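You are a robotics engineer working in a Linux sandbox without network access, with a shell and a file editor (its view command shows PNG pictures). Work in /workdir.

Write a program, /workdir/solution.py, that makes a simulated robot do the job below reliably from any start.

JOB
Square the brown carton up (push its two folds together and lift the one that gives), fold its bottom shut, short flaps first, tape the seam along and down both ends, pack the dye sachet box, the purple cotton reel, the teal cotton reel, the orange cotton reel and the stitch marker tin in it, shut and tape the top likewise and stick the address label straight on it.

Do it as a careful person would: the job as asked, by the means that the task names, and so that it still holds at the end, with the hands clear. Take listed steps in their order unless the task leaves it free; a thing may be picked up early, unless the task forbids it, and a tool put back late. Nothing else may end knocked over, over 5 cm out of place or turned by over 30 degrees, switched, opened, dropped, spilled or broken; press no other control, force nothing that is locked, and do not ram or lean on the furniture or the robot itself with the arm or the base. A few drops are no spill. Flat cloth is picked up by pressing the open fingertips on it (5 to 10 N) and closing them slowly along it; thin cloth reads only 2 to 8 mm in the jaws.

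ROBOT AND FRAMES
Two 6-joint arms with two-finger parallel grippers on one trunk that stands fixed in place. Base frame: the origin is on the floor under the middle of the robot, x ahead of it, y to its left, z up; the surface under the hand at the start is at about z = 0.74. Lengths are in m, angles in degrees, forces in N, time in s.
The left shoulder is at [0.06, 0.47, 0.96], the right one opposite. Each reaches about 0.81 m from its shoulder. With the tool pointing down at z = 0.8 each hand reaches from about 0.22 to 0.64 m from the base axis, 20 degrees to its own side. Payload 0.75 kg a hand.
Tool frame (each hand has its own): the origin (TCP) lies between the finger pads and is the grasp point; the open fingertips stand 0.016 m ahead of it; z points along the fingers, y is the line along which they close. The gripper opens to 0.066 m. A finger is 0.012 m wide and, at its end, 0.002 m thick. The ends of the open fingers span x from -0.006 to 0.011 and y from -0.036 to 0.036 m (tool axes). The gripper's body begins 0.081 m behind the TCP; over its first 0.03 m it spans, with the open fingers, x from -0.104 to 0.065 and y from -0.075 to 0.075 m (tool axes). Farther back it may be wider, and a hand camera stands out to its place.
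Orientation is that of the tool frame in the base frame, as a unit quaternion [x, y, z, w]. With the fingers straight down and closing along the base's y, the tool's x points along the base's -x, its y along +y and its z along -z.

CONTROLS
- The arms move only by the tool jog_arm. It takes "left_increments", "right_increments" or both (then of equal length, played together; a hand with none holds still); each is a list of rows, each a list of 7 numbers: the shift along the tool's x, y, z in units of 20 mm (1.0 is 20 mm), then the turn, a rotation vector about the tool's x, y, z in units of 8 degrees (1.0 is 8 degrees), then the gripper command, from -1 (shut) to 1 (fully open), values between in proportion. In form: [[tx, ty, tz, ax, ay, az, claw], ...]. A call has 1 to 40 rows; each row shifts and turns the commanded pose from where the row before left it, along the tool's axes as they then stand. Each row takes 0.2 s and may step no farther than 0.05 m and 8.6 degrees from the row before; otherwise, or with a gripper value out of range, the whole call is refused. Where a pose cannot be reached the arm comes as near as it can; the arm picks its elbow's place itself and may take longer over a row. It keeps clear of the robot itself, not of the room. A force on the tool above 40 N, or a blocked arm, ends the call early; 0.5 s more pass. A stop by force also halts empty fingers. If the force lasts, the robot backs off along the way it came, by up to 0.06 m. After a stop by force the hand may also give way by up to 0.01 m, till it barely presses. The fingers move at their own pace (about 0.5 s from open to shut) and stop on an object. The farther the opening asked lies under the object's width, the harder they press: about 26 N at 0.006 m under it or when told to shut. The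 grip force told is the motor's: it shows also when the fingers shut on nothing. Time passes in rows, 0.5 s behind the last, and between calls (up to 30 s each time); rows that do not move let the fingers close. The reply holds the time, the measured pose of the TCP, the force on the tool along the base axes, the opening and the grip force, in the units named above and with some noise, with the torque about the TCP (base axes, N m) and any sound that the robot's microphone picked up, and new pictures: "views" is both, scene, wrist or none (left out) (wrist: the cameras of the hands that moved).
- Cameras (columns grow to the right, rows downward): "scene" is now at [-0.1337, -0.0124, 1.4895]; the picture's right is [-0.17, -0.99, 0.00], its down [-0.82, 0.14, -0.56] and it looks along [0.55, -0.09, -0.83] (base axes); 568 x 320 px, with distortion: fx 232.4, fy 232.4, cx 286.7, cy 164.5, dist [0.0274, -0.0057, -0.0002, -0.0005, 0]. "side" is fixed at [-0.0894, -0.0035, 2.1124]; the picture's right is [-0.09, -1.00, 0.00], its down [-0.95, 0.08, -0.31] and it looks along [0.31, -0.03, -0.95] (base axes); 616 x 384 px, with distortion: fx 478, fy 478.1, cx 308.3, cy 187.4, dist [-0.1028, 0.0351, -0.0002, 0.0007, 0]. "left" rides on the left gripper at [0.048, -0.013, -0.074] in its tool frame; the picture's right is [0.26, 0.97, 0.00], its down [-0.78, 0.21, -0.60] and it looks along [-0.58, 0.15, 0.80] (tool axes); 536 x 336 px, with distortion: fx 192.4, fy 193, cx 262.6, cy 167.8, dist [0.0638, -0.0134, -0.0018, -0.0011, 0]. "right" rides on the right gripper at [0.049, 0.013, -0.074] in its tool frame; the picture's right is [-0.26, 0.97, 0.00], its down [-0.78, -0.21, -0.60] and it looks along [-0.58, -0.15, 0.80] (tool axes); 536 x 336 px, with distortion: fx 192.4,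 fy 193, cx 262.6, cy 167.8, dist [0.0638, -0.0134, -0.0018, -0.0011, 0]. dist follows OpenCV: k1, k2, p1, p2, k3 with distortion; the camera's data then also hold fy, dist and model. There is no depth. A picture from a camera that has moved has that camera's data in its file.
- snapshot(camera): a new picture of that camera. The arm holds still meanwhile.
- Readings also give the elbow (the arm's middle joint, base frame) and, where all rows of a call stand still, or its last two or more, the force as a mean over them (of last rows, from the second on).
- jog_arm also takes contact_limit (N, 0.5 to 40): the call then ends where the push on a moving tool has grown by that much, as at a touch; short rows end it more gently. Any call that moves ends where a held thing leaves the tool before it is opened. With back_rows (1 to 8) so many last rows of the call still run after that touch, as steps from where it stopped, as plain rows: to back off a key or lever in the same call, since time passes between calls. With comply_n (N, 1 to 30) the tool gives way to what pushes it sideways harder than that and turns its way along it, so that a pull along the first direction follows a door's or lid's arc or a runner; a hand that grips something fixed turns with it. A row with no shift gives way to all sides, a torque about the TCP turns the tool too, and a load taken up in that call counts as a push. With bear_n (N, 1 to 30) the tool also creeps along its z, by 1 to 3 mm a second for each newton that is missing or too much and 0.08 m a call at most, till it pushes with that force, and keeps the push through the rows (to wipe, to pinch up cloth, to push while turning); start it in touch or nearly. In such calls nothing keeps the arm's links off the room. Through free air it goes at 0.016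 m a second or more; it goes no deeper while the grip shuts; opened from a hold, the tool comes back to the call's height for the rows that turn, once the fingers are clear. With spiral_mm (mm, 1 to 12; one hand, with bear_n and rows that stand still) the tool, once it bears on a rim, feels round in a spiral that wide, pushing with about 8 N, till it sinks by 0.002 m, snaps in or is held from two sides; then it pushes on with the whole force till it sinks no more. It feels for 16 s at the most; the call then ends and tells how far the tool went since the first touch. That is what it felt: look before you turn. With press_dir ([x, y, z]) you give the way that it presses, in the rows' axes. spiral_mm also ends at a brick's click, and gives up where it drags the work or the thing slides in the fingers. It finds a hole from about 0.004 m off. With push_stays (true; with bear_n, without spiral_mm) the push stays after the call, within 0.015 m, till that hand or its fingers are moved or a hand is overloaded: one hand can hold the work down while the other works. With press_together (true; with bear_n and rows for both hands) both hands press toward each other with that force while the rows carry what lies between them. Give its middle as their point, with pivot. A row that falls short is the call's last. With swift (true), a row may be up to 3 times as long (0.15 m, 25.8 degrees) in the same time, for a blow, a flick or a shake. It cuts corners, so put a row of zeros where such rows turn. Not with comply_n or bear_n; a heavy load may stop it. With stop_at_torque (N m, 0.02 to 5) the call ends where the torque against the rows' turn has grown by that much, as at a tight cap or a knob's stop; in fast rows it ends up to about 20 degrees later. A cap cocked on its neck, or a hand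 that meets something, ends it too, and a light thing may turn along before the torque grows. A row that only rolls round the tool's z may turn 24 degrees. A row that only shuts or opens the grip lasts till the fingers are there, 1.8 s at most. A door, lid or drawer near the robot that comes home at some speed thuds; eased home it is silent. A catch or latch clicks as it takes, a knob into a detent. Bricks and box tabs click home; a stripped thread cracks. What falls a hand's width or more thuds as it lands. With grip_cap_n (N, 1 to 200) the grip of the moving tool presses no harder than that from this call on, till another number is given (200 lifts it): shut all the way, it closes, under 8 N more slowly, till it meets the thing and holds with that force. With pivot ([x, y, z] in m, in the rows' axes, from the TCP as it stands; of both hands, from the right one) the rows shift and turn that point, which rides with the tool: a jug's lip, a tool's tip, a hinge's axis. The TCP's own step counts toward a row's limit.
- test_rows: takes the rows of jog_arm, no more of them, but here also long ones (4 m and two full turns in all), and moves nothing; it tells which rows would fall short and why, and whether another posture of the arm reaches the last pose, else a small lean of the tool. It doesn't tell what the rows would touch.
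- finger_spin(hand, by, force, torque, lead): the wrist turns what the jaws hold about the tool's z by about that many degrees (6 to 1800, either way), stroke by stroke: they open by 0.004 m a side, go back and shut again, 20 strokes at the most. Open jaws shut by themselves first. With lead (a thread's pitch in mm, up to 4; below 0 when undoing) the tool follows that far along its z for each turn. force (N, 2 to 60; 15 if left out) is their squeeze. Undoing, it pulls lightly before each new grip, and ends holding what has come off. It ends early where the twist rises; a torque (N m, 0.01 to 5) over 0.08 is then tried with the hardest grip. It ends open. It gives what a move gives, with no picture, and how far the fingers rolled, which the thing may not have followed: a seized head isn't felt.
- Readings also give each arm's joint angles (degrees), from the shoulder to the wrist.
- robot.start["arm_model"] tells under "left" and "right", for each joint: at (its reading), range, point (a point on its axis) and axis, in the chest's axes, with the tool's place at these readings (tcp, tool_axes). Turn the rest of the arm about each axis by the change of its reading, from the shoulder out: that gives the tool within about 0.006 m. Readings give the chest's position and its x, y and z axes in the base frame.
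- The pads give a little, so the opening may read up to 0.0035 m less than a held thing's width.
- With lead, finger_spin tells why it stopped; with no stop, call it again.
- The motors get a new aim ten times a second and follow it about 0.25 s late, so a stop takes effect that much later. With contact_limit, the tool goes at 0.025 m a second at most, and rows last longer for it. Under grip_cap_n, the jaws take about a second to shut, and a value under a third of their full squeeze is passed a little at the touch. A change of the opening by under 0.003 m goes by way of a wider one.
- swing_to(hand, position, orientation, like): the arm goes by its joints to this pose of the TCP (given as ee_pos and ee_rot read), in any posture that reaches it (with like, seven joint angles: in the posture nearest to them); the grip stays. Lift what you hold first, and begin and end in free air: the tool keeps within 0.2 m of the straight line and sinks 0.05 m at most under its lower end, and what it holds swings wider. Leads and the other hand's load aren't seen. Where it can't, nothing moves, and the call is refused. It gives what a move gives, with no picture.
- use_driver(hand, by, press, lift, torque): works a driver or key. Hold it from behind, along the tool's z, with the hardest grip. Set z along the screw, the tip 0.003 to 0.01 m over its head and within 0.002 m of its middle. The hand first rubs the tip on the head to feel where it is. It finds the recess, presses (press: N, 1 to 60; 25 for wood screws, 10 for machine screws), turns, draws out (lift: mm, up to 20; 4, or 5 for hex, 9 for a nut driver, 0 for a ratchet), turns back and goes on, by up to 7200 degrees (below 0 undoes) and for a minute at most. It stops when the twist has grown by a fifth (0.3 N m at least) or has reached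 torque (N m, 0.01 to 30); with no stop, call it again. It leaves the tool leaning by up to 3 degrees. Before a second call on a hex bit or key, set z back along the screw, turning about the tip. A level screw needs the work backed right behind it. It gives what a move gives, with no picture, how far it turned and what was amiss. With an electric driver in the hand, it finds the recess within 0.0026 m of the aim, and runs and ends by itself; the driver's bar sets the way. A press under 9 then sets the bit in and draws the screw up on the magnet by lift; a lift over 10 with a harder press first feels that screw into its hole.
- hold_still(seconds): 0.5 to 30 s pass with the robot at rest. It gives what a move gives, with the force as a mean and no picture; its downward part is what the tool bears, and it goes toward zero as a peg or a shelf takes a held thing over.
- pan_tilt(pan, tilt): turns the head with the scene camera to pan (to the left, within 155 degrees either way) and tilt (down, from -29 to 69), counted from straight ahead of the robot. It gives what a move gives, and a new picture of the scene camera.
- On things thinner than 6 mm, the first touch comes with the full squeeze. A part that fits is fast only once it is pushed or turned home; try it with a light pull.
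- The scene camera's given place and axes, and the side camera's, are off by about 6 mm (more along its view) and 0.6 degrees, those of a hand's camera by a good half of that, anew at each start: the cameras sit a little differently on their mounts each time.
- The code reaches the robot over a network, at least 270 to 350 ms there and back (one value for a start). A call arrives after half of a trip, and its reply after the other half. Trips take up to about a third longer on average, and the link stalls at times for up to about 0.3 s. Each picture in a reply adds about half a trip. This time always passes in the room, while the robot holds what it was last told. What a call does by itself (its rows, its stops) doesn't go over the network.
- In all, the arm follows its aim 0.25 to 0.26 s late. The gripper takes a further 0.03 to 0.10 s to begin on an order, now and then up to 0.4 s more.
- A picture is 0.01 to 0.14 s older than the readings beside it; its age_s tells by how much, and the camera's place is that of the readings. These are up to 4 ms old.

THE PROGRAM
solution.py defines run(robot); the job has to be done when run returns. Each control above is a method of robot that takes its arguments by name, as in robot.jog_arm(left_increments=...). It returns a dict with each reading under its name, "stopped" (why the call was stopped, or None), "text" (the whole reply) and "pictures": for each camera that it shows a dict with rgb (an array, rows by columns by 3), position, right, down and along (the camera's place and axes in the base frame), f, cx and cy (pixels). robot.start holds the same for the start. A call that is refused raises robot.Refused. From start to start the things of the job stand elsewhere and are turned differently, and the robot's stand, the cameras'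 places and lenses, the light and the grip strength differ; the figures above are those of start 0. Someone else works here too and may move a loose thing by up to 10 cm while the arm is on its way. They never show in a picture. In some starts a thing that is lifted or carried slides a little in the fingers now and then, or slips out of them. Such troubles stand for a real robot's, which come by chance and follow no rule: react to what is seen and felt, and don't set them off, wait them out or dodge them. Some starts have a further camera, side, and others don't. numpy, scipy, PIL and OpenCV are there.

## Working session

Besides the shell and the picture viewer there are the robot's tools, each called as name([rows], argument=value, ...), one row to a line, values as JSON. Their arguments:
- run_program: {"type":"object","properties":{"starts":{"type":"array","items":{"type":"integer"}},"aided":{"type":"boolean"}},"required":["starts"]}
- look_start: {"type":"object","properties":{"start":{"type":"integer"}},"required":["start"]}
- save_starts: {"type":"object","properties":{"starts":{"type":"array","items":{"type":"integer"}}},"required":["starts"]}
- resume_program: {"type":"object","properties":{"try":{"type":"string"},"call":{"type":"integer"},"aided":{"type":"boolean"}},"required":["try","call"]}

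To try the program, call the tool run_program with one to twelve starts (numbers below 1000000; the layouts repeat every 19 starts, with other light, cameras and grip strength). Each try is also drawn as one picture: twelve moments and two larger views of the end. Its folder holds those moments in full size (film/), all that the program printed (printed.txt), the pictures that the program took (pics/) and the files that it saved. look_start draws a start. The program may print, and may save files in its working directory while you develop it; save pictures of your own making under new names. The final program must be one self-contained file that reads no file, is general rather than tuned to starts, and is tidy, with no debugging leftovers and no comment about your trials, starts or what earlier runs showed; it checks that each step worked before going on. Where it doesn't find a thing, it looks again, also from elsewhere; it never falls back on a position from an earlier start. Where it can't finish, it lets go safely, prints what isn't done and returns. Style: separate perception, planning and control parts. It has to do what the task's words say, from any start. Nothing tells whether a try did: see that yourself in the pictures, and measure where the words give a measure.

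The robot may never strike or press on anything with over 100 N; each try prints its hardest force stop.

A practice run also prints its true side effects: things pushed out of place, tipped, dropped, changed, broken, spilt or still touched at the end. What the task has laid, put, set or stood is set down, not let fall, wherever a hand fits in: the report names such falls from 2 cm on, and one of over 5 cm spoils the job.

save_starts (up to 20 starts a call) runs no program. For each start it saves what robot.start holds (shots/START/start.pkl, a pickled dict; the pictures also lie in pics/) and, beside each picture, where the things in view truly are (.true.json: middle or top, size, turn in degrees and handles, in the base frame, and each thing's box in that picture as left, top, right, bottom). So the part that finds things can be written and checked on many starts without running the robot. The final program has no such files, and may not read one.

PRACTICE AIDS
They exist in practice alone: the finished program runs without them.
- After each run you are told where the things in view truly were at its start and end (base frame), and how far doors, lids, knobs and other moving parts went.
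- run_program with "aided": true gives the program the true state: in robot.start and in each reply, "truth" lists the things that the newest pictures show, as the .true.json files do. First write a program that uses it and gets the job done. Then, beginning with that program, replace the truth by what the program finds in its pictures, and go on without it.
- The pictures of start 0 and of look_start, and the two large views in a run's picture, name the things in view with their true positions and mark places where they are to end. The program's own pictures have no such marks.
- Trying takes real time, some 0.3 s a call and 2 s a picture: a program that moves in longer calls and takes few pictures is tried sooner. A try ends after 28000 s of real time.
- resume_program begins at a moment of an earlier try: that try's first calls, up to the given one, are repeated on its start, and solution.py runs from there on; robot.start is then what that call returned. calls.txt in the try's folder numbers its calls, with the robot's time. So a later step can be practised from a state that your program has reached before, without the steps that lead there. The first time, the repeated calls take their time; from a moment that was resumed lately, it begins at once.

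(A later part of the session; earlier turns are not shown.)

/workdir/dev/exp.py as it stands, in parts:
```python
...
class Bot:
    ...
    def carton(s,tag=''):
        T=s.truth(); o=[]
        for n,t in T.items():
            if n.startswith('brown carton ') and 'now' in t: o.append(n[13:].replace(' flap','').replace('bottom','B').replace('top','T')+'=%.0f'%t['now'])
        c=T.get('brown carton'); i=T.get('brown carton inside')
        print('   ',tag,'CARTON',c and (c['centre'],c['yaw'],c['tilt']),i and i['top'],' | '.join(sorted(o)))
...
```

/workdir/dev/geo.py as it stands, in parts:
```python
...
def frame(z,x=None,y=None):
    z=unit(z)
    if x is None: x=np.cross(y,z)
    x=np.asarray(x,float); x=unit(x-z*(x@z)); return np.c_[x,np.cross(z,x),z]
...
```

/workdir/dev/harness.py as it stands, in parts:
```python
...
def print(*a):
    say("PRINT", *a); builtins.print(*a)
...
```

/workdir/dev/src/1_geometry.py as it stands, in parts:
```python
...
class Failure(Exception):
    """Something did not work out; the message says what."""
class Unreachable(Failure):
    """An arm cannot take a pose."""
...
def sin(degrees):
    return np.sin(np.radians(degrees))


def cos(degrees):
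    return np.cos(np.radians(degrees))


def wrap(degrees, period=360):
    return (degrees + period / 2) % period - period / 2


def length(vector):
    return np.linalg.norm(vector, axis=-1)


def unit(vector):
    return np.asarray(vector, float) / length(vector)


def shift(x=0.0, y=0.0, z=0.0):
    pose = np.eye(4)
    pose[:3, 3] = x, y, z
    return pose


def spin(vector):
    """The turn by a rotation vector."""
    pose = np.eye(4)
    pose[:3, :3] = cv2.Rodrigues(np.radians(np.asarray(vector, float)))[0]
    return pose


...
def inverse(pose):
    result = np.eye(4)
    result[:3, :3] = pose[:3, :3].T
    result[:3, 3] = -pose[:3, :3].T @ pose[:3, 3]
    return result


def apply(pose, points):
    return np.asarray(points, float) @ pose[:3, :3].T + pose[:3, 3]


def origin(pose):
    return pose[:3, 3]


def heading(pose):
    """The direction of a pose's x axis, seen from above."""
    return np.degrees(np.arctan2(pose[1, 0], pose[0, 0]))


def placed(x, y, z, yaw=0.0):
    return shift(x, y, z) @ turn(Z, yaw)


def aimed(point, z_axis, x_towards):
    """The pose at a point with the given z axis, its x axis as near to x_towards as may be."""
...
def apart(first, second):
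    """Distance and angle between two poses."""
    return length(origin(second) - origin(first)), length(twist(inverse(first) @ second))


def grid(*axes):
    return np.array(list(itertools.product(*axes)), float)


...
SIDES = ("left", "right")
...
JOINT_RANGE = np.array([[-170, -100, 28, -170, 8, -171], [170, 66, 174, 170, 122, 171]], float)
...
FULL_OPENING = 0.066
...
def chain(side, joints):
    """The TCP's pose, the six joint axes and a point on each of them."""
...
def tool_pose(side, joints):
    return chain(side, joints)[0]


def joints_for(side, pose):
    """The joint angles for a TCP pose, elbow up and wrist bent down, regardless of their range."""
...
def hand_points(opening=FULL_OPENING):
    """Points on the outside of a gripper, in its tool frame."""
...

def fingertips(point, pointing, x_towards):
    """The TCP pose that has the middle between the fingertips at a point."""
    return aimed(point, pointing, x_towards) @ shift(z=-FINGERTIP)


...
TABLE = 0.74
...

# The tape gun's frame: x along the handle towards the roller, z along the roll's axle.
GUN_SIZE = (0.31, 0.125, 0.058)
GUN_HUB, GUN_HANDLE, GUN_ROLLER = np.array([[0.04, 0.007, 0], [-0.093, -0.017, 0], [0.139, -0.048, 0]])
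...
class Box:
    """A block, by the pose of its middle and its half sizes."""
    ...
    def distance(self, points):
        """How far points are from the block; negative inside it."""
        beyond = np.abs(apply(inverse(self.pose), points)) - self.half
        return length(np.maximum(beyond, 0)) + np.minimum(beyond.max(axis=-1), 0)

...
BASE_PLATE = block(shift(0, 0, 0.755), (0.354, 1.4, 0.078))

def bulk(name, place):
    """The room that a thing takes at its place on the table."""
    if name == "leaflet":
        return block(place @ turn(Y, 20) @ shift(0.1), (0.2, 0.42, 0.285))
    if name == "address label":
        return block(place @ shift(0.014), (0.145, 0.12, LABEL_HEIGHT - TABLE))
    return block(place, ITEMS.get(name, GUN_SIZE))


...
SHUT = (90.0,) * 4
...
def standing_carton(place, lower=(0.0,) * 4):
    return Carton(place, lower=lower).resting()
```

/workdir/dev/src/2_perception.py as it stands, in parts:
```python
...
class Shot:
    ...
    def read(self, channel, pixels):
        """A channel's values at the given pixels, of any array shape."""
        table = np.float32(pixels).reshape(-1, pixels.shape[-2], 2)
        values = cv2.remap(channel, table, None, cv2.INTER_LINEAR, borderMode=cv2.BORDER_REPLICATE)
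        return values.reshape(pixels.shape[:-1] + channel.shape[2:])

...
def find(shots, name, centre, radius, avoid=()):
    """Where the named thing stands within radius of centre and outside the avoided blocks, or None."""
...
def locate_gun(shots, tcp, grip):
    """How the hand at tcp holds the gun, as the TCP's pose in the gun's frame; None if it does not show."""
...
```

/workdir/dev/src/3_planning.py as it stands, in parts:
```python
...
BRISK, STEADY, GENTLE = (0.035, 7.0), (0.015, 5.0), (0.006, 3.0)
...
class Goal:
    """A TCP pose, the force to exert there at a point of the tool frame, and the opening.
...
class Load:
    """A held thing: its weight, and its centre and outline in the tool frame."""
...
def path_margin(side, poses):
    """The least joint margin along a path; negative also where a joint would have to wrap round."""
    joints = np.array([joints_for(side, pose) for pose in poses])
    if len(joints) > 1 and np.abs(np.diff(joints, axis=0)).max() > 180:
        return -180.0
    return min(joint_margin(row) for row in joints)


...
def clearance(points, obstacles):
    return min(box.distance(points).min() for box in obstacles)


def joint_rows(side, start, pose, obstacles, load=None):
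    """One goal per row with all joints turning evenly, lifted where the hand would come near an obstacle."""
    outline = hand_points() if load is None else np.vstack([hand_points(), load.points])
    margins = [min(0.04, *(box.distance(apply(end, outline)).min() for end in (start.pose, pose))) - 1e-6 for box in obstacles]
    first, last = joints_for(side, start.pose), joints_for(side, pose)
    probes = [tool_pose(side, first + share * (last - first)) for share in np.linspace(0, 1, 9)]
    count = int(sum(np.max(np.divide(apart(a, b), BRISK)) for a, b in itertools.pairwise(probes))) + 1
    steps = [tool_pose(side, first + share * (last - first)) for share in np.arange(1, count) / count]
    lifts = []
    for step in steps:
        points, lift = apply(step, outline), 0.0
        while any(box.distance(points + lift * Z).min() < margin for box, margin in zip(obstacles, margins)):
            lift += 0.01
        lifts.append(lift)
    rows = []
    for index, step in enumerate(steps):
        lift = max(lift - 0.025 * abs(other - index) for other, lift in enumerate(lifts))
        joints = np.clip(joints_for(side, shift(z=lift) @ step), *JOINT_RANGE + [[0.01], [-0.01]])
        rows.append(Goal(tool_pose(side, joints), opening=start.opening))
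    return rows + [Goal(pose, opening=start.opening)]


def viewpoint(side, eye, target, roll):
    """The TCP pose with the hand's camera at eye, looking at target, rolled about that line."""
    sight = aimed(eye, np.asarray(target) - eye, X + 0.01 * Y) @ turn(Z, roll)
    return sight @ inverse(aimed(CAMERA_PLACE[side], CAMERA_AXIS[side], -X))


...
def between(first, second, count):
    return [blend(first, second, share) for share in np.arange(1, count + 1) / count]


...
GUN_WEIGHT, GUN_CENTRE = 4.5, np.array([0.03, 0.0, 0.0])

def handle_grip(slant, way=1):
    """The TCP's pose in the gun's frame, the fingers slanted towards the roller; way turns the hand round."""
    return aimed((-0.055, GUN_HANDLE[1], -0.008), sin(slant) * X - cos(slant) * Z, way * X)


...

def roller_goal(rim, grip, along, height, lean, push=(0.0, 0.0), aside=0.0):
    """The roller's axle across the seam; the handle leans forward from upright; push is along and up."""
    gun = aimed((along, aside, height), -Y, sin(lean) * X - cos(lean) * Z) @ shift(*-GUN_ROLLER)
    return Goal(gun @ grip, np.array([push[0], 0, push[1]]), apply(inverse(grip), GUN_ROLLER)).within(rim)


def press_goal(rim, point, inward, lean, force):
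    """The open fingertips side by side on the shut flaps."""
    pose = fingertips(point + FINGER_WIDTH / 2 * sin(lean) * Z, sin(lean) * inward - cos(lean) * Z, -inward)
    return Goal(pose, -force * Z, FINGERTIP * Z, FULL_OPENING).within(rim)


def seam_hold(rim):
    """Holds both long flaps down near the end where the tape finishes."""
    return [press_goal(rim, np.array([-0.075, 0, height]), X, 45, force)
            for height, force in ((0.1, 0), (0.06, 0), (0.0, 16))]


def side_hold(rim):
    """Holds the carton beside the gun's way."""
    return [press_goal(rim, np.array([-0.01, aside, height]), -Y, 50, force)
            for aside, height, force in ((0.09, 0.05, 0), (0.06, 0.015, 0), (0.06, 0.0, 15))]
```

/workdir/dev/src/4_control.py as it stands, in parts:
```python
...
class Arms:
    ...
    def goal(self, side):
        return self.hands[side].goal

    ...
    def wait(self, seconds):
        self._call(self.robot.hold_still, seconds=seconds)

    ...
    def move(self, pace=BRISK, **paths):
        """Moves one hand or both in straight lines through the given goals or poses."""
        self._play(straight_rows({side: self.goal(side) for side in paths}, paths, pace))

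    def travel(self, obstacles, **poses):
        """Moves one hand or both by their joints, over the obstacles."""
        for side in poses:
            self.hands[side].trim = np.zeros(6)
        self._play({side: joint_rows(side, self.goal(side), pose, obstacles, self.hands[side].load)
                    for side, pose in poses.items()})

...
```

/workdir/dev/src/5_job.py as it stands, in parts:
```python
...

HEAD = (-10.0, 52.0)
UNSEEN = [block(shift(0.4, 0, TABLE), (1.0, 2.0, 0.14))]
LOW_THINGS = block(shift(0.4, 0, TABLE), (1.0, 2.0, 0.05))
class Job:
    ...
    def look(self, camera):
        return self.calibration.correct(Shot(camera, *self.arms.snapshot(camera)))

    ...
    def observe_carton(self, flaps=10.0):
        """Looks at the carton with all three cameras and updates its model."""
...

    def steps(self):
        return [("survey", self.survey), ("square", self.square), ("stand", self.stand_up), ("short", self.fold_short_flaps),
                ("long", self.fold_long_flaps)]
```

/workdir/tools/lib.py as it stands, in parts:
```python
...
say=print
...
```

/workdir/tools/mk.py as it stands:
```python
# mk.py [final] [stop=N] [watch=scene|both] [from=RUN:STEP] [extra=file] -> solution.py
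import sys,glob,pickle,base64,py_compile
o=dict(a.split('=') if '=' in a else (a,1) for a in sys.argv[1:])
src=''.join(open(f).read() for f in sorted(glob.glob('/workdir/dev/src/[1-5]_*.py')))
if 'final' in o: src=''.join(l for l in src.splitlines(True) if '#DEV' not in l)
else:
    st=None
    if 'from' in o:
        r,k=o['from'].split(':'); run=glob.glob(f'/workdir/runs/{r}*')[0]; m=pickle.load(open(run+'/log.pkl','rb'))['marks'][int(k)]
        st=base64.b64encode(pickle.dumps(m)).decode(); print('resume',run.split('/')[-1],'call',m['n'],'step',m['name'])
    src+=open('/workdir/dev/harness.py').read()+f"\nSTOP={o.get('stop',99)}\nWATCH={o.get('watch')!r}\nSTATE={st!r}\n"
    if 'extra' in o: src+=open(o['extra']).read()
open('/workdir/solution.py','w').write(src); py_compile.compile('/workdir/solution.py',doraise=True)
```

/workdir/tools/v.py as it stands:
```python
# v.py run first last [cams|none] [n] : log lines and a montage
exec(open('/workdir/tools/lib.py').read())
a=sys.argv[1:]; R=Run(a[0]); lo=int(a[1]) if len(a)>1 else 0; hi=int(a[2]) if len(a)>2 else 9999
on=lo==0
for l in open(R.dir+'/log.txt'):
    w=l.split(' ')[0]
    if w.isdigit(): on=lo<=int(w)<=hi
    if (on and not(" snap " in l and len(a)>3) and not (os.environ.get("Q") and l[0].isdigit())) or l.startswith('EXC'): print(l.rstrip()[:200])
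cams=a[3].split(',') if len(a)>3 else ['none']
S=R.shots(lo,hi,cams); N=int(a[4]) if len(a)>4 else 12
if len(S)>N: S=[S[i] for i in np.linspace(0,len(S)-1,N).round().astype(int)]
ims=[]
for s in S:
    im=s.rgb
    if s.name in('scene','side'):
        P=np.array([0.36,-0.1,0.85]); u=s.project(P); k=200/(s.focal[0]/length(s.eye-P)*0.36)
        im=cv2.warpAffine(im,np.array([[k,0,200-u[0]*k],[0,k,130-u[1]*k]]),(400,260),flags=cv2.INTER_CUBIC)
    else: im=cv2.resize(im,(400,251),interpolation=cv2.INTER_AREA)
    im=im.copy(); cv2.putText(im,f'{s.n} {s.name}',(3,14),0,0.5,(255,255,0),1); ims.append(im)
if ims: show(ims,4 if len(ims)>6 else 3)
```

View /workdir/view/a.png

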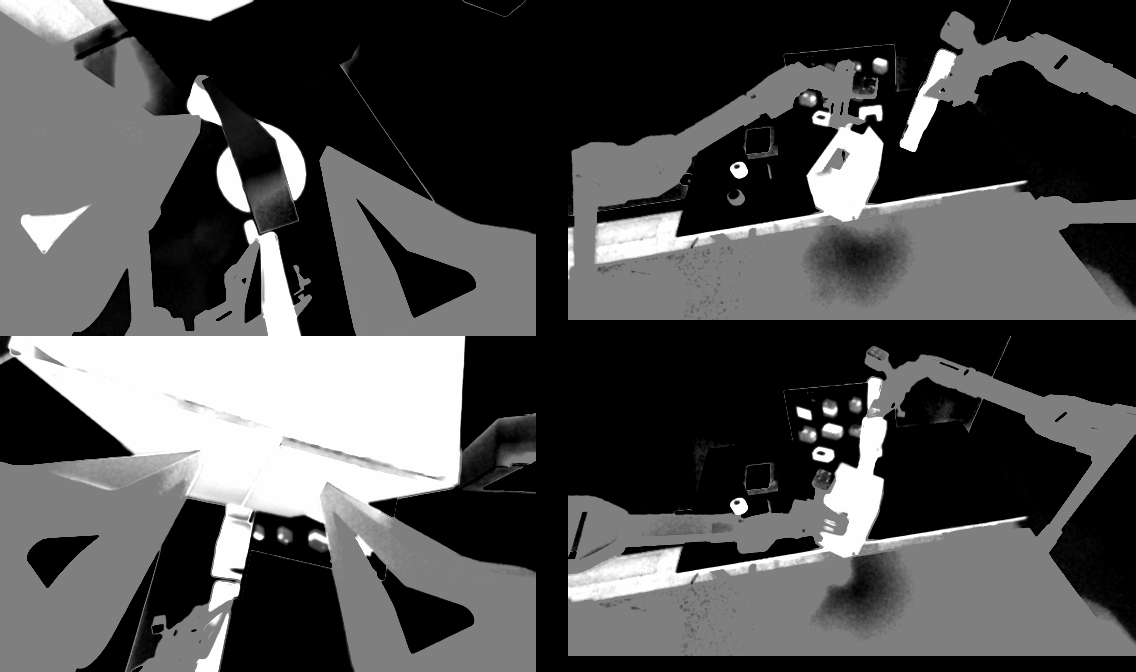

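```bash
cd /workdir; python3 - <<'E'
p='dev/src/1_geometry.py'; s=open(p).read()
s=s.replace('''def fingertips(point''','''def arm_points(side, joints, held):
    """Points on the outside of the forearm, and the given points of the tool frame."""
    pose, _, points = chain(side, joints)
    forearm = points[3] + np.linspace(0, 1, 5)[:, None] * (points[2] - points[3])
    return np.vstack([apply(pose, held), *(forearm + 0.035 * way for way in (X, -X, Y, -Y, -Z))])


def fingertips(point''')
s=s.replace('''def bulk(name, place):''','''def hand_bulk(pose):
    return [Box(pose @ shift(z=-0.09), np.array([0.03, 0.075, 0.106])), Box(pose @ shift(-0.02, 0, -0.11), np.array([0.085, 0.025, 0.036]))]


def bulk(name, place):''')
open(p,'w').write(s)

p='dev/src/3_planning.py'; s=open(p).read()
a=s.index('def joint_rows'); b=s.index('def viewpoint')
s=s[:a]+'''DETOURS = sorted(grid((0, -15, 15, -35, 35), (0, -8, -16, -28, -42, 12), (0, -15, 15, 35), (0,), (0, -30, 30), (0,)),
                 key=lambda detour: length(detour * (1, 1, 1, 1, 0.6, 1)))


def joint_path(side, first, last, obstacles, outline):
    """Joint angles from first to last, with the least detour that keeps the arm off the obstacles."""
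    def room(joints):
        points = arm_points(side, joints, outline)
        return np.array([box.distance(points).min() for box in obstacles])

    shares = np.linspace(0, 1, 8 + int(np.abs(last - first).max() / 8))[:, None]
    wanted = np.minimum(0.035, np.minimum(room(first) + 0.06 * shares, room(last) + 0.06 * (1 - shares)) - 0.006)
    low, high = np.min([JOINT_RANGE[0] + (0, 0, 12, 0, 0, 0), first, last], axis=0), np.max([JOINT_RANGE[1], first, last], axis=0)
    best, least = None, 0.025
    order = list(range(1, len(shares) - 1))
    for detour in DETOURS:
        path = np.clip(first + shares * (last - first) + np.minimum(1, 4 * np.minimum(shares, 1 - shares)) * detour, low, high)
        lack = 0.0
        for index in list(order):
            lack = max(lack, np.max(wanted[index] - room(path[index])))
            if lack >= least:
                order.sort(key=lambda other: abs(other - index))
                break
        else:
            best, least = path, lack - 0.002
            if least <= 0:
                break
    if best is None:
        raise Unreachable(f"the {side} arm has no free way to {np.round(origin(tool_pose(side, last)), 2)}")
    say("      lack", round(least + 0.002, 3)) if least > 0.005 else None  #DEV
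    return best


def joint_rows(side, start, pose, obstacles, load=None):
    """One goal per row along a free way in the joints' space."""
    outline = hand_points() if load is None else np.vstack([hand_points(), load.points])
    path = joint_path(side, joints_for(side, start.pose), joints_for(side, pose), obstacles, outline)
    poses = [tool_pose(side, joints) for joints in path]
    times = np.cumsum([0] + [np.max(np.divide(apart(a, b), BRISK)) for a, b in itertools.pairwise(poses)])
    ticks = np.linspace(0, times[-1], int(times[-1]) + 2)[1:-1]
    rows = np.column_stack([np.interp(ticks, times, column) for column in path.T])
    return [Goal(step, opening=start.opening) for step in [tool_pose(side, joints) for joints in rows] + [pose]]


'''+s[b:]
a=s.index('def handle_grip'); b=s.index('def roller_goal')
s=s[:a]+'''def handle_grip(slant):
    """The TCP's pose in the gun's frame, the fingers slanted towards the roller."""
    return aimed((-0.055, GUN_HANDLE[1], -0.008), sin(slant) * X - cos(slant) * Z, X)


# Lifted, the gun sinks in the fingers until its handle lies against the hand.
HANGING_GRIP = handle_grip(50)


def gun_grasp(place, obstacles):
    """The TCP's pose on the lying gun that is nearest to the hanging grip."""
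    for slant, askew in sorted(grid((44, 35, 25, 15), (0, -5, 5, -10, 10)), key=lambda pair: 2 * abs(pair[1]) - pair[0]):
        grip = handle_grip(slant)
        pose = place @ shift(z=GUN_SIZE[2] / 2) @ placed(*origin(grip), askew) @ shift(*-origin(grip)) @ grip
        if path_margin("right", between(shift(z=0.2) @ pose, pose, 8)) > 4 and clearance(apply(pose, hand_points()), obstacles) > 0.012:
            return pose
    raise Unreachable("the right hand cannot grasp the tape gun")


def gun_load(grip):
    outline = np.vstack([grid((-0.15, -0.1), (-0.028, -0.006), (-0.016, 0.016)), grid((-0.015, 0.04, 0.09), (-0.048, 0.06), (-0.029, 0.029)),
                         grid((0.154,), (-0.06, -0.025), (-0.029, 0.029))])
    return Load(GUN_WEIGHT, apply(inverse(grip), GUN_CENTRE), apply(inverse(grip), outline))


'''+s[b:]
s=s.replace('''def press_goal(''','''def roller_goals(rim, grip, stages):
    return [roller_goal(rim, grip, *stage) for stage in stages]


TAPE_BESIDE = (0.12, 0.03, 0, (0, 0), -0.16)
TAPE_READY = [(0.145, -0.01, 0, (0, 0), -0.11), (0.145, -0.035, -2)]
TAPE_FAR_WALL = [(0.135, -0.045, -4), (0.128, -0.045, -4, (-9, 0)), (0.128, 0.0, -4, (-9, 0))]
TAPE_FAR_HALF = [(0.127, 0.012, -2, (-5, 0)), (0.122, 0.022, 2, (-1, 0)), (0.104, 0.02, 6), (0.102, 0.015, 8, (-1, -10)),
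                 (0.06, 0.015, 14, (-1, -10)), (0.0, 0.015, 16, (-1, -10))]
TAPE_NEAR_HALF = [(-0.115, 0.015, 20, (-1, -10)), (-0.14, 0.012, 26, (0, -3))]
TAPE_NEAR_WALL = [(-0.145, 0.005, 45), (-0.138, -0.003, 50), (-0.128, -0.003, 52, (9, -1)), (-0.128, -0.044, 52, (9, 0))]
TAPE_CUT = [(-0.126, -0.052, 38, (12, 0))]
TAPE_LEAVE = [(-0.135, -0.05, 40), (-0.15, -0.04, 40), (-0.15, 0.05, 35)]


def press_goal(''')
s=s.replace("(0.06, 0.0, 15))]","(0.06, 0.0, 20))]")
open(p,'w').write(s)

p='dev/src/4_control.py'; s=open(p).read()
s=s.replace('''        """Moves one hand or both by their joints, over the obstacles."""
        for side in poses:
            self.hands[side].trim = np.zeros(6)
''','''        """Moves one hand or both by their joints, round the obstacles and a hand that stays."""
        for side in SIDES:
            if side in poses:
                self.hands[side].trim = np.zeros(6)
            else:
                obstacles = obstacles + hand_bulk(self.goal(side).pose)
''')
open(p,'w').write(s)

p='dev/src/5_job.py'; s=open(p).read()
a=s.index('    def steps(self)')
s=s[:a]+'''    # ---- Loose things

    def hover_over(self, name, side, plan_grasp):
        """Brings a hand over a thing until it sees it where it was expected; returns the grasp."""
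        for _ in range(4):
            expected = self.places[name]
            self.travel(**{side: shift(z=HOVER) @ plan_grasp(expected)})
            place = find([self.look(side)], name, origin(expected), 0.12, self.obstacles(name))
            say("   ", name, None if place is None else (origin(place)[:2], round(heading(place))))  #DEV
            if place is not None:
                self.places[name] = place
                if apart(place, expected)[0] < 0.02:
                    return plan_grasp(place)
        raise Failure(f"the {name} is not to be seen")

    # ---- Taping

    def take_gun(self):
        arms = self.arms
        self.gun_grasp = pose = self.hover_over("tape gun", "right", lambda place: gun_grasp(place, self.obstacles("tape gun")))
        arms.move(STEADY, right=[shift(z=0.06) @ pose, shift(z=0.02) @ pose])
        arms.move(GENTLE, right=pose)
        arms.grip(right=0.0)
        self.gun_place, self.grip = self.places.pop("tape gun"), HANGING_GRIP
        arms.hands["right"].load = gun_load(self.grip)
        arms.move((0.01, 3), right=shift(z=0.17) @ pose)

    def put_gun_back(self):
        arms, pose = self.arms, self.gun_grasp
        self.travel(right=shift(z=0.17) @ pose)
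        arms.move((0.01, 3), right=shift(z=0.01) @ pose)
        arms.hands["right"].load = None
        arms.move(GENTLE, right=pose)
        arms.grip(right=FULL_OPENING)
        arms.move(STEADY, right=shift(z=HOVER) @ pose)
        self.places["tape gun"] = self.gun_place

    def roll(self, stages, pace=GENTLE):
        self.arms.sounds.clear()
        self.arms.move(pace, right=roller_goals(self.carton.rim, self.grip, stages))
        gun_state(self)  #DEV
        return self.arms.sounds

    def ready_gun(self):
        arms, rim = self.arms, self.carton.rim
        self.travel(right=roller_goal(rim, self.grip, *TAPE_BESIDE).pose)
        hold = seam_hold(rim)
        self.travel(left=hold[0].pose)
        arms.move(STEADY, left=hold[1])
        arms.move(GENTLE, left=hold[2])
        self.roll(TAPE_READY, STEADY)
        self.grip = locate_gun([self.look("left"), self.look("scene")], arms.pose("right"), self.grip)

    def tape_far_half(self):
        rim = self.carton.rim
        self.roll(TAPE_FAR_WALL)
        self.roll(TAPE_FAR_HALF)
        up = seam_hold(rim)[1]
        self.arms.move(STEADY, left=[replace(up, pose=shift(*rim[:3, :3] @ (-0.02, 0, 0)) @ up.pose)] + side_hold(rim))

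    def tape_near_half(self):
        rim = self.carton.rim
        self.roll(TAPE_NEAR_HALF)
        self.roll(TAPE_NEAR_WALL)
        self.roll(TAPE_CUT)
        self.roll(TAPE_LEAVE, STEADY)
        self.carton = replace(self.carton, upper=SHUT)
        self.travel(right=roller_goal(rim, self.grip, *TAPE_BESIDE).pose)
        self.arms.move(STEADY, left=side_hold(rim)[::-1])
        self.put_gun_back()
        self.observe_carton(flaps=0.1)

    def steps(self):
        return [("survey", self.survey), ("square", self.square), ("stand", self.stand_up), ("short", self.fold_short_flaps),
                ("long", self.fold_long_flaps), ("take", self.take_gun), ("ready", self.ready_gun), ("far", self.tape_far_half),
                ("near", self.tape_near_half)]
'''
s=s.replace("HEAD = (-10.0, 52.0)","HEAD = (-10.0, 52.0)\nHOVER = 0.11")
open(p,'w').write(s)
E
cat >> dev/harness.py <<'E'
def gun_state(job):
    if not job.arms.robot.start.get("truth"): return say("   >>", job.arms.sounds)
    job.look("right"); g = {t["name"]: t for t in job.arms.robot.last.get("truth", [])}.get("red tape gun")
    if not g: return say("   >>", job.arms.sounds)
    d = np.array(g["handles"][0]) - g["centre"]; G0 = job.arms.pose("right") @ inverse(job.grip)
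    def res(x):
        G = spin(x) @ G0
        return np.r_[(G[:3, :3] @ [-0.0934, -0.017, 0] - d) * 1000, np.degrees(np.arccos(np.clip(G[2, 2], -1, 1))) - g["tilt"], wrap(heading(G) - g["yaw"]) * np.hypot(G[0, 0], G[1, 0]) * 0.5]
    G = spin(least_squares(res, np.zeros(3) + 0.1).x) @ G0; G[:3, 3] = np.array(g["centre"])
    i = {t["name"]: t for t in job.arms.robot.last.get("truth", [])}.get("brown carton inside")
    L = inverse(job.carton.rim) @ G; B = inverse(job.carton.rim) @ G0
    say("   >> roller", np.round(apply(L, GUN_ROLLER) * 1000).astype(int), "believed", np.round(apply(B, GUN_ROLLER) * 1000).astype(int), "lean %.0f" % np.degrees(np.arctan2(L[0, 0], -L[2, 0])), job.arms.sounds)
E
cat > /tmp/g.py <<'E'
exec(open('/workdir/tools/lib.py').read())
L=pickle.load(open('/workdir/dev/layouts.pkl','rb'))
for s in sorted(L):
    P=L[s]['places']; obs=[BASE_PLATE]+[bulk(n,p) for n,p in P.items() if n!='tape gun']
    try:
        g=gun_grasp(P['tape gun'],obs); t=time.time()
        c=replace(standing_carton(placed(0.33,-0.07,TABLE,-35)),upper=(48,98,48,98))
        e=roller_goal(c.rim,HANGING_GRIP,*TAPE_BESIDE).pose
        r=joint_rows('right',Goal(shift(z=0.17)@g),e,obs+[c.bulk(),LOW_THINGS],gun_load(HANGING_GRIP))
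        print(s,round(np.degrees(np.arccos(-g[2,2]))),np.round(joints_for('right',g)),len(r),round(time.time()-t,2),round(clearance(apply(e,gun_load(HANGING_GRIP).points),obs),3))
    except Failure as e: print(s,e)
E
python3 /tmp/g.py
```

```text
0 44 [-34.  30. 131. 115.  33.  24.] 31 0.06 0.167
1 the right hand cannot grasp the tape gun
2 25 [-18.  15. 153. 125.  16.  24.] 31 0.04 0.167
3 15 [-44.  20. 134.  35.  21.  95.] 32 0.01 0.167
4 44 [-38.  28. 140. 127.  35.  14.] 32 0.03 0.167
5 44 [-52.  32. 125.  86.  40.  34.] 31 0.04 0.153
6 25 [-28.  17. 147. 109.  14.  40.] 32 0.03 0.148
7 25 [-25.  17. 146. 102.  15.  43.] 32 0.04 0.167
8 the right hand cannot grasp the tape gun
9 the right hand cannot grasp the tape gun
10 44 [-43.  27. 144. 119.  39.  11.] 31 0.04 0.167
11 44 [-40.  28. 138. 109.  38.  19.] 31 0.02 0.162
12 the right hand cannot grasp the tape gun
13 44 [-65.  31. 128.  81.  43.  30.] 31 0.01 0.167
14 the right hand cannot grasp the tape gun
15 44 [-12.  27. 144. 150.  36.   7.] 31 0.03 0.167
16 44 [-68.  31. 128.  69.  48.  28.] 30 0.01 0.147
17 44 [-28.  26. 146. 153.  37.   5.] 33 0.03 0.167
18 25 [-31.  16. 148.  97.  18.  39.] 31 0.01 0.161
```

```bash
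cd /workdir; cat > /tmp/g.py <<'E'
exec(open('/workdir/tools/lib.py').read())
L=pickle.load(open('/workdir/dev/layouts.pkl','rb'))
for s in (1,8,9,12,14):
    P=L[s]['places']; obs=[BASE_PLATE]+[bulk(n,p) for n,p in P.items() if n!='tape gun']; place=P['tape gun']; print(s)
    for slant in (44,35,25,15,5,-5):
        row=[]
        for askew in (-20,-10,0,10,20):
            grip = handle_grip(slant)
            pose = place @ shift(z=GUN_SIZE[2] / 2) @ placed(*origin(grip), askew) @ shift(*-origin(grip)) @ grip
            row.append('%4d %4d|'%(path_margin('right',[pose]),path_margin("right", between(shift(z=0.15) @ pose, pose, 8))))
            if askew==0: ex=(np.round(joints_for('right',pose)),round(clearance(apply(pose, hand_points()), obs),3))
        print('  ',slant,*row,*ex)
E
python3 /tmp/g.py
```

```text
1
   44   11    8|    4    3|   -6   -6|    9    7|   12   10| [ 11.  28. 165. 177.  57.  -1.] -0.036
   35   13    9|    3    0|   -6   -6|   10    3|   14   12| [ 12.  19. 162. 177.  36.  -0.] -0.013
   25    8    2|    7   -2|   -5   -5|    7    0|    8    4| [ 12.  13. 157. 175.  15.   2.] 0.002
   15   -1   -1|   -4   -4|   -5   -5|   -3   -3|    0    0| [ 13.  12. 150.  15.   2. 163.] 0.012
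   5   10   10|    1    0|   -6   -6|    7    4|   10   10| [ 13.  14. 143.   1.  18. 177.] 0.031
   -5    5    5|   -2   -2|   -7   -7|    0    0|    8    8| [ 13.  17. 136.  -0.  32. 178.] 0.056
8
   44    9    6|   -7   -7|    4    3|   16   14|   19   17| [ -9.  26. 160. 165.  49.  -2.] -0.002
   35   11    2|   -7   -7|    5    0|   19    8|   21   15| [ -6.  19. 156. 164.  31.   2.] 0.005
   25    4   -1|   -5   -6|    3   -2|    5    2|    8    7| [ -4.  15. 151. 155.  12.  14.] 0.023
   15    0    0|   -2   -6|   -1   -1|    1    1|    4    4| [ -3.  15. 145.  24.   7. 146.] 0.047
   5    5    4|   -7   -7|    2    0|   13   11|   13   13| [ -2.  17. 137.   2.  21. 169.] 0.063
   -5    0    0|   -7   -7|   -2   -2|    6    6|   14   14| [ -1.  20. 130.  -1.  35. 173.] 0.086
9
   44    2    2|   -4   -4|    9    7|   12   10|   15   14| [-17.  27. 164. 158.  55.  -6.] -0.032
   35    2    0|   -4   -5|   12    4|   14   13|   17   16| [-13.  19. 161. 157.  35.  -0.] -0.013
   25    6   -2|   -3   -4|    7    0|    8    5|   10    9| [ -9.  14. 156. 150.  16.  12.] 0.007
   15   -4   -4|   -5   -5|   -2   -2|    0    0|    3    3| [ -6.  12. 150.  54.   5. 110.] 0.017
   5    0    0|   -5   -5|    8    5|   10   10|   11   11| [ -4.  14. 144.   4.  18. 163.] 0.036
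   -5   -3   -3|   -6   -6|    1    1|    9    9|   17   17| [ -2.  17. 136.  -2.  31. 170.] 0.06
12
   44   -8   -8|    9    7|   11    9|   15   13|   19   17| [-39.  27. 162. 144.  51.  -7.] -0.038
   35   -8   -8|    9    2|   14   11|   16   16|   20   19| [-33.  19. 160. 143.  34.   2.] -0.013
   25   -7   -7|    7    0|    8    4|   10    9|   12   12| [-28.  14. 155. 131.  16.  20.] -0.005
   15   -5   -7|   -3   -3|    0    0|    3    3|    6    6| [-23.  13. 150.  57.   8.  98.] 0.006
   5   -7   -7|    5    3|   10   10|   11   11|   11   11| [-20.  14. 143.   6.  18. 152.] 0.027
   -5   -8   -8|    0    0|    7    7|   15   15|   22   22| [-17.  17. 136.  -3.  31. 163.] 0.052
14
   44    6    4|   -9   -9|    7    5|   18   16|   21   20| [-21.  26. 158. 162.  47.  -1.] 0.001
   35    8    0|   -9   -9|    9    1|   20    9|   21   16| [-19.  19. 154. 160.  29.   4.] 0.008
   25    2   -2|   -9   -9|    2   -2|    5    3|    8    8| [-17.  16. 149. 147.  11.  20.] 0.026
   15    0    0|   -8   -8|    0    0|    2    2|    5    5| [-15.  16. 142.  24.   8. 145.] 0.05
   5    3    2|   -8   -8|    4    2|   14   13|   15   15| [-13.  18. 135.   3.  22. 167.] 0.067
   -5    0    0|   -8   -8|    0    0|    7    7|   16   16| [-12.  21. 128.  -1.  36. 172.] 0.089
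```

```bash
cd /workdir; cat > dev/x3.py <<'E'
def gun_grasp(place, obstacles):
    grip = handle_grip(5)
    return place @ shift(z=GUN_SIZE[2] / 2) @ placed(*origin(grip), 10) @ shift(*-origin(grip)) @ grip
def slant(job):
    job.look("right"); g = {t["name"]: t for t in job.arms.robot.last.get("truth", [])}.get("red tape gun")
    p = job.arms.pose("right"); d = unit(np.array(g["centre"]) - g["handles"][0])
    say("  gun", g["centre"], g["yaw"], g["tilt"], "centre in tool", np.round(apply(inverse(p), g["centre"]), 3), "slant", np.degrees(np.arctan2(d @ p[:3, 2], d @ p[:3, 0])))
def t(job):
    job.take_gun(); slant(job); job.arms.wait(3); slant(job)
    job.travel(right=roller_goal(job.carton.rim, job.grip, *TAPE_BESIDE).pose); slant(job); job.look("scene")
    job.put_gun_back(); slant(job)
Job.steps = (lambda old: lambda s: old(s)[:5] + [("t", lambda: t(s))])(Job.steps)
E
python3 tools/mk.py from=047:5 extra=dev/x3.py
```

```text
resume 047_start15 call 92 step end
```

resume_program(try="047_start15", call=92, aided=true)

```text
start 15: the program ran to its end; ended at 276 s after 18 calls; force stops 0; side effects: none; picture: runs/052_start15/film.png
truly, at the start (base frame, m): brown carton middle [0.442, -0.045, 0.742], turned -90.0 degrees; dye sachet box middle [0.449, 0.183, 0.755], turned 10.0 degrees; brown carton inside top [0.397, -0.045, 0.818], turned -90.0 degrees; purple cotton reel middle [0.362, 0.306, 0.761], turned -159.0 degrees; teal cotton reel middle [0.337, 0.23, 0.761], turned -80.0 degrees; orange cotton reel middle [0.479, 0.308, 0.761], turned -128.0 degrees; stitch marker tin middle [0.38, 0.399, 0.753], turned 77.0 degrees; address label middle [0.562, 0.23, 0.815], turned -90.0 degrees; brown carton left bottom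 flap middle [0.357, -0.01, 0.748], turned to 0.0 degrees (shut 90.0, open 0.0); brown carton front bottom flap middle [0.353, -0.045, 0.742], turned to 0.0 degrees (shut 90.0, open 0.0); brown carton left wall middle [0.442, -0.01, 0.748], turned to 2.0 degrees (shut 90.0, open 0.0); brown carton back bottom flap middle [0.353, -0.195, 0.751], turned to 0.0 degrees (shut 90.0, open 0.0); brown carton left top flap middle [0.527, -0.01, 0.748], turned to 0.0 degrees (shut 90.0, open 0.0); brown carton back wall middle [0.442, -0.195, 0.751], turned to 178.0 degrees (shut 90.0, open 0.0); brown carton front top flap middle [0.531, -0.045, 0.742], turned to 0.0 degrees (shut 90.0, open 0.0); brown carton back top flap middle [0.531, -0.195, 0.751], turned to 0.0 degrees (shut 90.0, open 0.0)
truly, at the end (base frame, m): brown carton middle [0.293, -0.129, 0.866], turned -36.0 degrees; dye sachet box middle [0.449, 0.184, 0.755], turned 10.0 degrees; brown carton inside top [0.337, -0.067, 0.911], turned -36.0 degrees; purple cotton reel middle [0.362, 0.306, 0.761], turned -159.0 degrees; teal cotton reel middle [0.337, 0.23, 0.761], turned -80.0 degrees; orange cotton reel middle [0.479, 0.308, 0.761], turned -128.0 degrees; stitch marker tin middle [0.38, 0.399, 0.753], turned 77.0 degrees; address label middle [0.562, 0.23, 0.815], turned -90.0 degrees; red tape gun middle [0.468, -0.448, 0.769], turned 19.0 degrees; brown carton back bottom flap middle [0.371, -0.031, 0.943], turned to 46.8 degrees (shut 90.0, open 0.0); brown carton left bottom flap middle [0.278, -0.027, 0.904], turned to 104.2 degrees (shut 90.0, open 0.0); brown carton left wall middle [0.249, -0.004, 0.866], turned to 87.3 degrees (shut 90.0, open 0.0); brown carton front bottom flap middle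 [0.308, -0.107, 0.944], turned to 45.0 degrees (shut 90.0, open 0.0); brown carton back wall middle [0.387, -0.008, 0.866], turned to 92.7 degrees (shut 90.0, open 0.0); brown carton right bottom flap middle [0.402, -0.111, 0.904], turned to 104.1 degrees (shut 90.0, open 0.0); brown carton left top flap middle [0.249, -0.004, 0.782], turned to -0.3 degrees (shut 90.0, open 0.0)
truly, parts that move: brown carton left bottom flap turns from 90 (shut) to 0 (open) degrees: 0 at the start, 0 to 104.2 on the way, 104.2 at the end; brown carton front bottom flap turns from 90 (shut) to 0 (open) degrees: 0 at the start, 0 to 45 on the way, 45 at the end; brown carton left wall turns from 90 (shut) to 0 (open) degrees: 2 at the start, 2 to 87.3 on the way, 87.3 at the end; brown carton back bottom flap turns from 90 (shut) to 0 (open) degrees: 0 at the start, 0 to 46.8 on the way, 46.8 at the end; brown carton left top flap turns from 90 (shut) to 0 (open) degrees: 0 at the start, -0.3 to 0 on the way, -0.3 at the end; brown carton back wall turns from 90 (shut) to 0 (open) degrees: 178 at the start, 92.7 to 178 on the way, 92.7 at the end; brown carton front top flap turns from 90 (shut) to 0 (open) degrees: 0 at the start, 0 to 0 on the way, 0 at the end; brown carton back top flap turns from 90 (shut) to 0 (open) degrees: 0 at the start, 0 to 0 on the way, 0 at the end
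```

```bash
cd /workdir; python3 tools/v.py 052 0 999 right,scene 6
```

```text
== 5 t (call 92)
    tape gun (array([ 0.463 , -0.4579]), 10)
95 t238 take_gun:1481 jog_ | r [ 0.411 -0.485  0.78 ] e[-1 -1 -1] r0.4
96 t239 take_gun:1482 jog_ | r [ 0.411 -0.485  0.759] e[-1  0 -2] r0.6
97 t241 take_gun:1483 jog_ | r [ 0.411 -0.486  0.759] e[-1 -2 -2] r1.2 o0.0227
98 t245 take_gun:1486 jog_ | r [ 0.412 -0.486  0.929] e[ 0 -2 -2] r0.2 o0.0216
  gun [0.462, -0.45, 0.897] 19.0 42 centre in tool [ 0.056 -0.017  0.037] slant 47.51794479189159
100 t250 t:1641 hold
  gun [0.463, -0.45, 0.899] 19.0 42 centre in tool [ 0.057 -0.017  0.036] slant 47.575798360716355
  gun [0.38, -0.305, 1.078] -132.0 88 centre in tool [ 0.049 -0.02   0.039] slant 47.77990916666905
106 t270 put_gun_back:1491 jog_ | r [ 0.416 -0.484  0.771] e[4 0 0] r1.0 o0.0219
107 t271 put_gun_back:1493 jog_ | r [ 0.413 -0.484  0.759] e[ 1  0 -2] r0.7 o0.0219
108 t273 put_gun_back:1494 jog_ | r [ 0.413 -0.484  0.758] e[ 1  0 -3] r0.2
109 t275 put_gun_back:1495 jog_ | r [ 0.415 -0.484  0.869] e[ 3  1 -2] r0.6
  gun [0.468, -0.448, 0.769] 19.0 0 centre in tool [ 0.053 -0.015  0.106] slant 5.483539909046135
== 6 end (call 110)
```

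View /workdir/view/a.png

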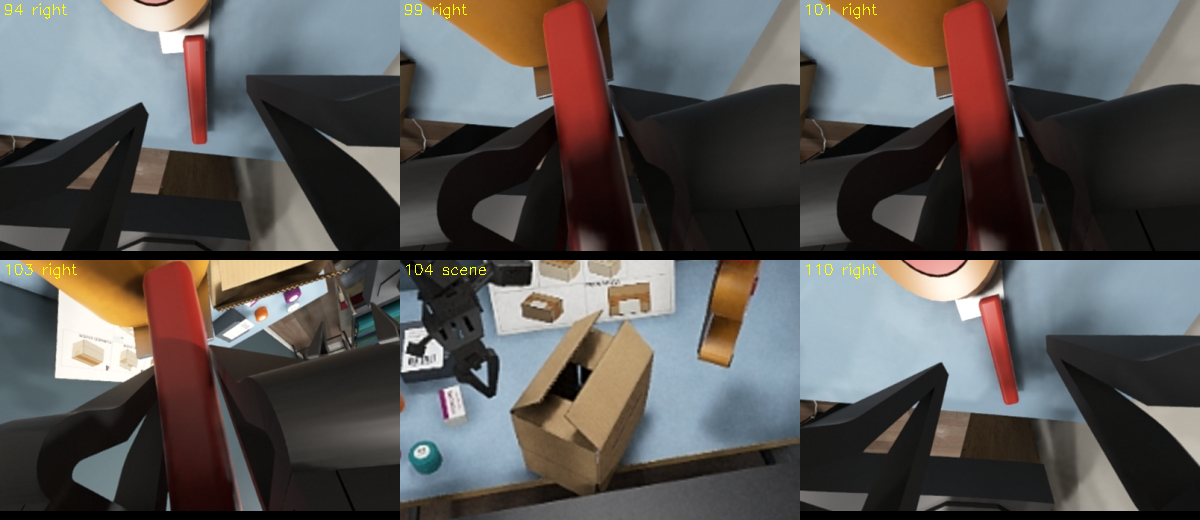

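```bash
cd /workdir; python3 - <<'E'
p='dev/src/3_planning.py'; s=open(p).read()
s=s.replace("grid((44, 35, 25, 15), (0, -5, 5, -10, 10))","grid((44, 35, 25, 15, 5), (0, -5, 5, -10, 10, -14, 14))")
s=s.replace('between(shift(z=0.2) @ pose, pose, 8)) > 4','between(shift(z=0.17) @ pose, pose, 8)) > 3')
s=s.replace("HANGING_GRIP = handle_grip(50)","HANGING_GRIP = handle_grip(49)")
open(p,'w').write(s)
p='dev/src/5_job.py'; s=open(p).read()
s=s.replace("def hover_over(self, name, side, plan_grasp):","def hover_over(self, name, side, plan_grasp, ahead=0.0):")
s=s.replace("self.travel(**{side: shift(z=HOVER) @ plan_grasp(expected)})","self.travel(**{side: shift(*ahead * expected[:3, 0] + (HOVER + ahead) * Z) @ plan_grasp(expected)})")
s=s.replace('''self.obstacles("tape gun")))
        arms.move(STEADY, right=[shift(z=0.06)''','''self.obstacles("tape gun")), 0.04)
        arms.move(STEADY, right=[shift(z=0.07)''')
open(p,'w').write(s)
E
python3 tools/mk.py from=047:5
```

```text
resume 047_start15 call 92 step end
```

resume_program(try="047_start15", call=92, aided=true)

```text
start 15: the program ran to its end; ended at 337 s after 38 calls; force stops 0; side effects: none; picture: runs/053_start15/film.png
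truly, at the start (base frame, m): brown carton middle [0.442, -0.045, 0.742], turned -90.0 degrees; dye sachet box middle [0.449, 0.183, 0.755], turned 10.0 degrees; brown carton inside top [0.397, -0.045, 0.818], turned -90.0 degrees; purple cotton reel middle [0.362, 0.306, 0.761], turned -159.0 degrees; teal cotton reel middle [0.337, 0.23, 0.761], turned -80.0 degrees; orange cotton reel middle [0.479, 0.308, 0.761], turned -128.0 degrees; stitch marker tin middle [0.38, 0.399, 0.753], turned 77.0 degrees; address label middle [0.562, 0.23, 0.815], turned -90.0 degrees; brown carton left bottom flap middle [0.357, -0.01, 0.748], turned to 0.0 degrees (shut 90.0, open 0.0); brown carton front bottom flap middle [0.353, -0.045, 0.742], turned to 0.0 degrees (shut 90.0, open 0.0); brown carton left wall middle [0.442, -0.01, 0.748], turned to 2.0 degrees (shut 90.0, open 0.0); brown carton back bottom flap middle [0.353, -0.195, 0.751], turned to 0.0 degrees (shut 90.0, open 0.0); brown carton left top flap middle [0.527, -0.01, 0.748], turned to 0.0 degrees (shut 90.0, open 0.0); brown carton back wall middle [0.442, -0.195, 0.751], turned to 178.0 degrees (shut 90.0, open 0.0); brown carton front top flap middle [0.531, -0.045, 0.742], turned to 0.0 degrees (shut 90.0, open 0.0); brown carton back top flap middle [0.531, -0.195, 0.751], turned to 0.0 degrees (shut 90.0, open 0.0)
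truly, at the end (base frame, m): brown carton middle [0.293, -0.129, 0.866], turned -36.0 degrees; dye sachet box middle [0.449, 0.184, 0.755], turned 10.0 degrees; brown carton inside top [0.337, -0.067, 0.911], turned -36.0 degrees; purple cotton reel middle [0.362, 0.306, 0.761], turned -159.0 degrees; teal cotton reel middle [0.337, 0.23, 0.761], turned -80.0 degrees; orange cotton reel middle [0.479, 0.308, 0.761], turned -128.0 degrees; stitch marker tin middle [0.38, 0.399, 0.753], turned 77.0 degrees; address label middle [0.562, 0.23, 0.815], turned -90.0 degrees; brown carton front bottom flap middle [0.315, -0.098, 0.917], turned to 90.6 degrees (shut 90.0, open 0.0); brown carton left bottom flap middle [0.278, -0.026, 0.904], turned to 104.2 degrees (shut 90.0, open 0.0); brown carton back bottom flap middle [0.365, -0.039, 0.917], turned to 90.7 degrees (shut 90.0, open 0.0); brown carton left wall middle [0.249, -0.004, 0.866], turned to 87.4 degrees (shut 90.0, open 0.0); brown carton right bottom flap middle [0.402, -0.111, 0.904], turned to 104.0 degrees (shut 90.0, open 0.0); brown carton back wall middle [0.388, -0.008, 0.866], turned to 92.6 degrees (shut 90.0, open 0.0); brown carton right wall middle [0.431, -0.134, 0.866], turned to 87.4 degrees (shut 90.0, open 0.0); brown carton left top flap middle [0.249, -0.003, 0.782], turned to -0.3 degrees (shut 90.0, open 0.0)
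truly, parts that move: brown carton left bottom flap turns from 90 (shut) to 0 (open) degrees: 0 at the start, 0 to 104.2 on the way, 104.2 at the end; brown carton front bottom flap turns from 90 (shut) to 0 (open) degrees: 0 at the start, 0 to 90.7 on the way, 90.6 at the end; brown carton left wall turns from 90 (shut) to 0 (open) degrees: 2 at the start, 2 to 87.4 on the way, 87.4 at the end; brown carton back bottom flap turns from 90 (shut) to 0 (open) degrees: 0 at the start, 0 to 90.7 on the way, 90.7 at the end; brown carton left top flap turns from 90 (shut) to 0 (open) degrees: 0 at the start, -0.3 to 0 on the way, -0.3 at the end; brown carton back wall turns from 90 (shut) to 0 (open) degrees: 178 at the start, 92.6 to 178 on the way, 92.6 at the end; brown carton front top flap turns from 90 (shut) to 0 (open) degrees: 0 at the start, 0 to 1.4 on the way, 1.4 at the end; brown carton back top flap turns from 90 (shut) to 0 (open) degrees: 0 at the start, 0 to 0 on the way, 0 at the end
```

```bash
cd /workdir; python3 tools/v.py 053 0 999 left,scene 6
```

```text
== 5 take (call 92)
    tape gun (array([ 0.461 , -0.4579]), 10)
95 t239 take_gun:1481 jog_ | r [ 0.409 -0.486  0.78 ] e[-1 -2 -1] r0.2
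96 t240 take_gun:1482 jog_ | r [ 0.409 -0.486  0.759] e[ 0 -2 -2] r0.3
97 t242 take_gun:1483 jog_ | r [ 0.41  -0.486  0.759] e[ 1 -2 -2] r0.4 o0.0219
98 t247 take_gun:1486 jog_ | r [ 0.41  -0.486  0.929] e[ 0 -2 -2] r0.3 o0.0216
== 6 ready (call 98)
101 t258 ready_gun:1509 jog_ | l [ 0.263 -0.022  0.994] e[-2 -2  0] r0.4
102 t261 ready_gun:1510 jog_ | l [ 0.264 -0.021  0.935] e[-1  0  1] r0.2 F[-2  2 19] T0.46
103 t264 roll:1500 jog_ | r [ 0.488 -0.171  1.077] e[ 0 -1  1] r0.4 o0.0216
   >> roller [149  10 -38] believed [146   0 -34] lean -2 []
      gun fit [-0.004  -0.0001 -0.0025  0.0975 -1.1338  0.0069] [62, 51] 0.9646017699115044
== 7 far (call 106)
107 t270 roll:1500 jog_ | r [ 0.472 -0.152  1.111] e[-9 10 -2] r2.0 F[  2  -4 -10] T0.76 o0.0230
    TEXT heard: rip, rip
   >> roller [132   7  -6] believed [108   3  -1] lean 1 ['rip', 'rip']
109 t279 roll:1500 jog_ | r [ 0.324 -0.049  1.132] e[ 3 -1  0] r0.9 F[-2 -7  2] T0.37 o0.0216
    TEXT heard: rip, rip, rip, rip
   >> roller [13  5 15] believed [ 6  1 16] lean 17 ['rip', 'rip', 'rip', 'rip']
111 t288 tape_far_half:1519 jog_ | l [ 0.368 -0.008  0.934] e[-1 -2  1] r0.5 F[ 4 -3 24] T0.36
== 8 near (call 111)
112 t294 roll:1500 jog_ | r [0.179 0.052 1.119] e[ 0 -1 -3] r1.0 F[  0 -14 -10] T0.50 o0.0216
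    TEXT heard: rip, rip, rip
   >> roller [-135    3    7] believed [-142   -2    8] lean 25 ['rip', 'rip', 'rip']
114 t301 roll:1500 jog_ | r [0.141 0.089 1.022] e[16 -3  1] r1.3 F[-4  3  0] T1.17 o0.0235
    TEXT heard: rip, rip
   >> roller [-122   10  -56] believed [-111    5  -41] lean 46 ['rip', 'rip']
116 t304 roll:1500 jog_ | r [0.169 0.065 1.05 ] e[10 -2  8] r2.6 F[-8 20  1] T0.82 o0.0240
    TEXT heard: snap
   >> roller [-126    9  -52] believed [-109    6  -39] lean 33 ['snap']
118 t308 roll:1500 jog_ | r [0.148 0.074 1.15 ] e[ 1 -1  1] r0.7 o0.0232
   >> roller [-160   12   40] believed [-148    1   51] lean 28 []
121 t316 tape_near_half:1529 jog_ | l [0.387 0.019 0.987] e[1 0 3] r0.5
123 t327 put_gun_back:1491 jog_ | r [ 0.412 -0.486  0.772] e[ 3 -2  1] r0.8 o0.0219
124 t328 put_gun_back:1493 jog_ | r [ 0.409 -0.486  0.76 ] e[-1 -2 -1] r0.4 o0.0219
125 t330 put_gun_back:1494 jog_ | r [ 0.411 -0.485  0.76 ] e[ 1 -1 -1] r0.5
126 t333 put_gun_back:1495 jog_ | r [ 0.411 -0.487  0.869] e[ 2 -3 -2] r0.5
      confirm 0.0013026487190620929 247 0.9801587301587301
   carton [ 0.3352 -0.0708  0.8665] -34.8 86.7 [90. 90. 90. 90.]
== 9 end (call 130)
```

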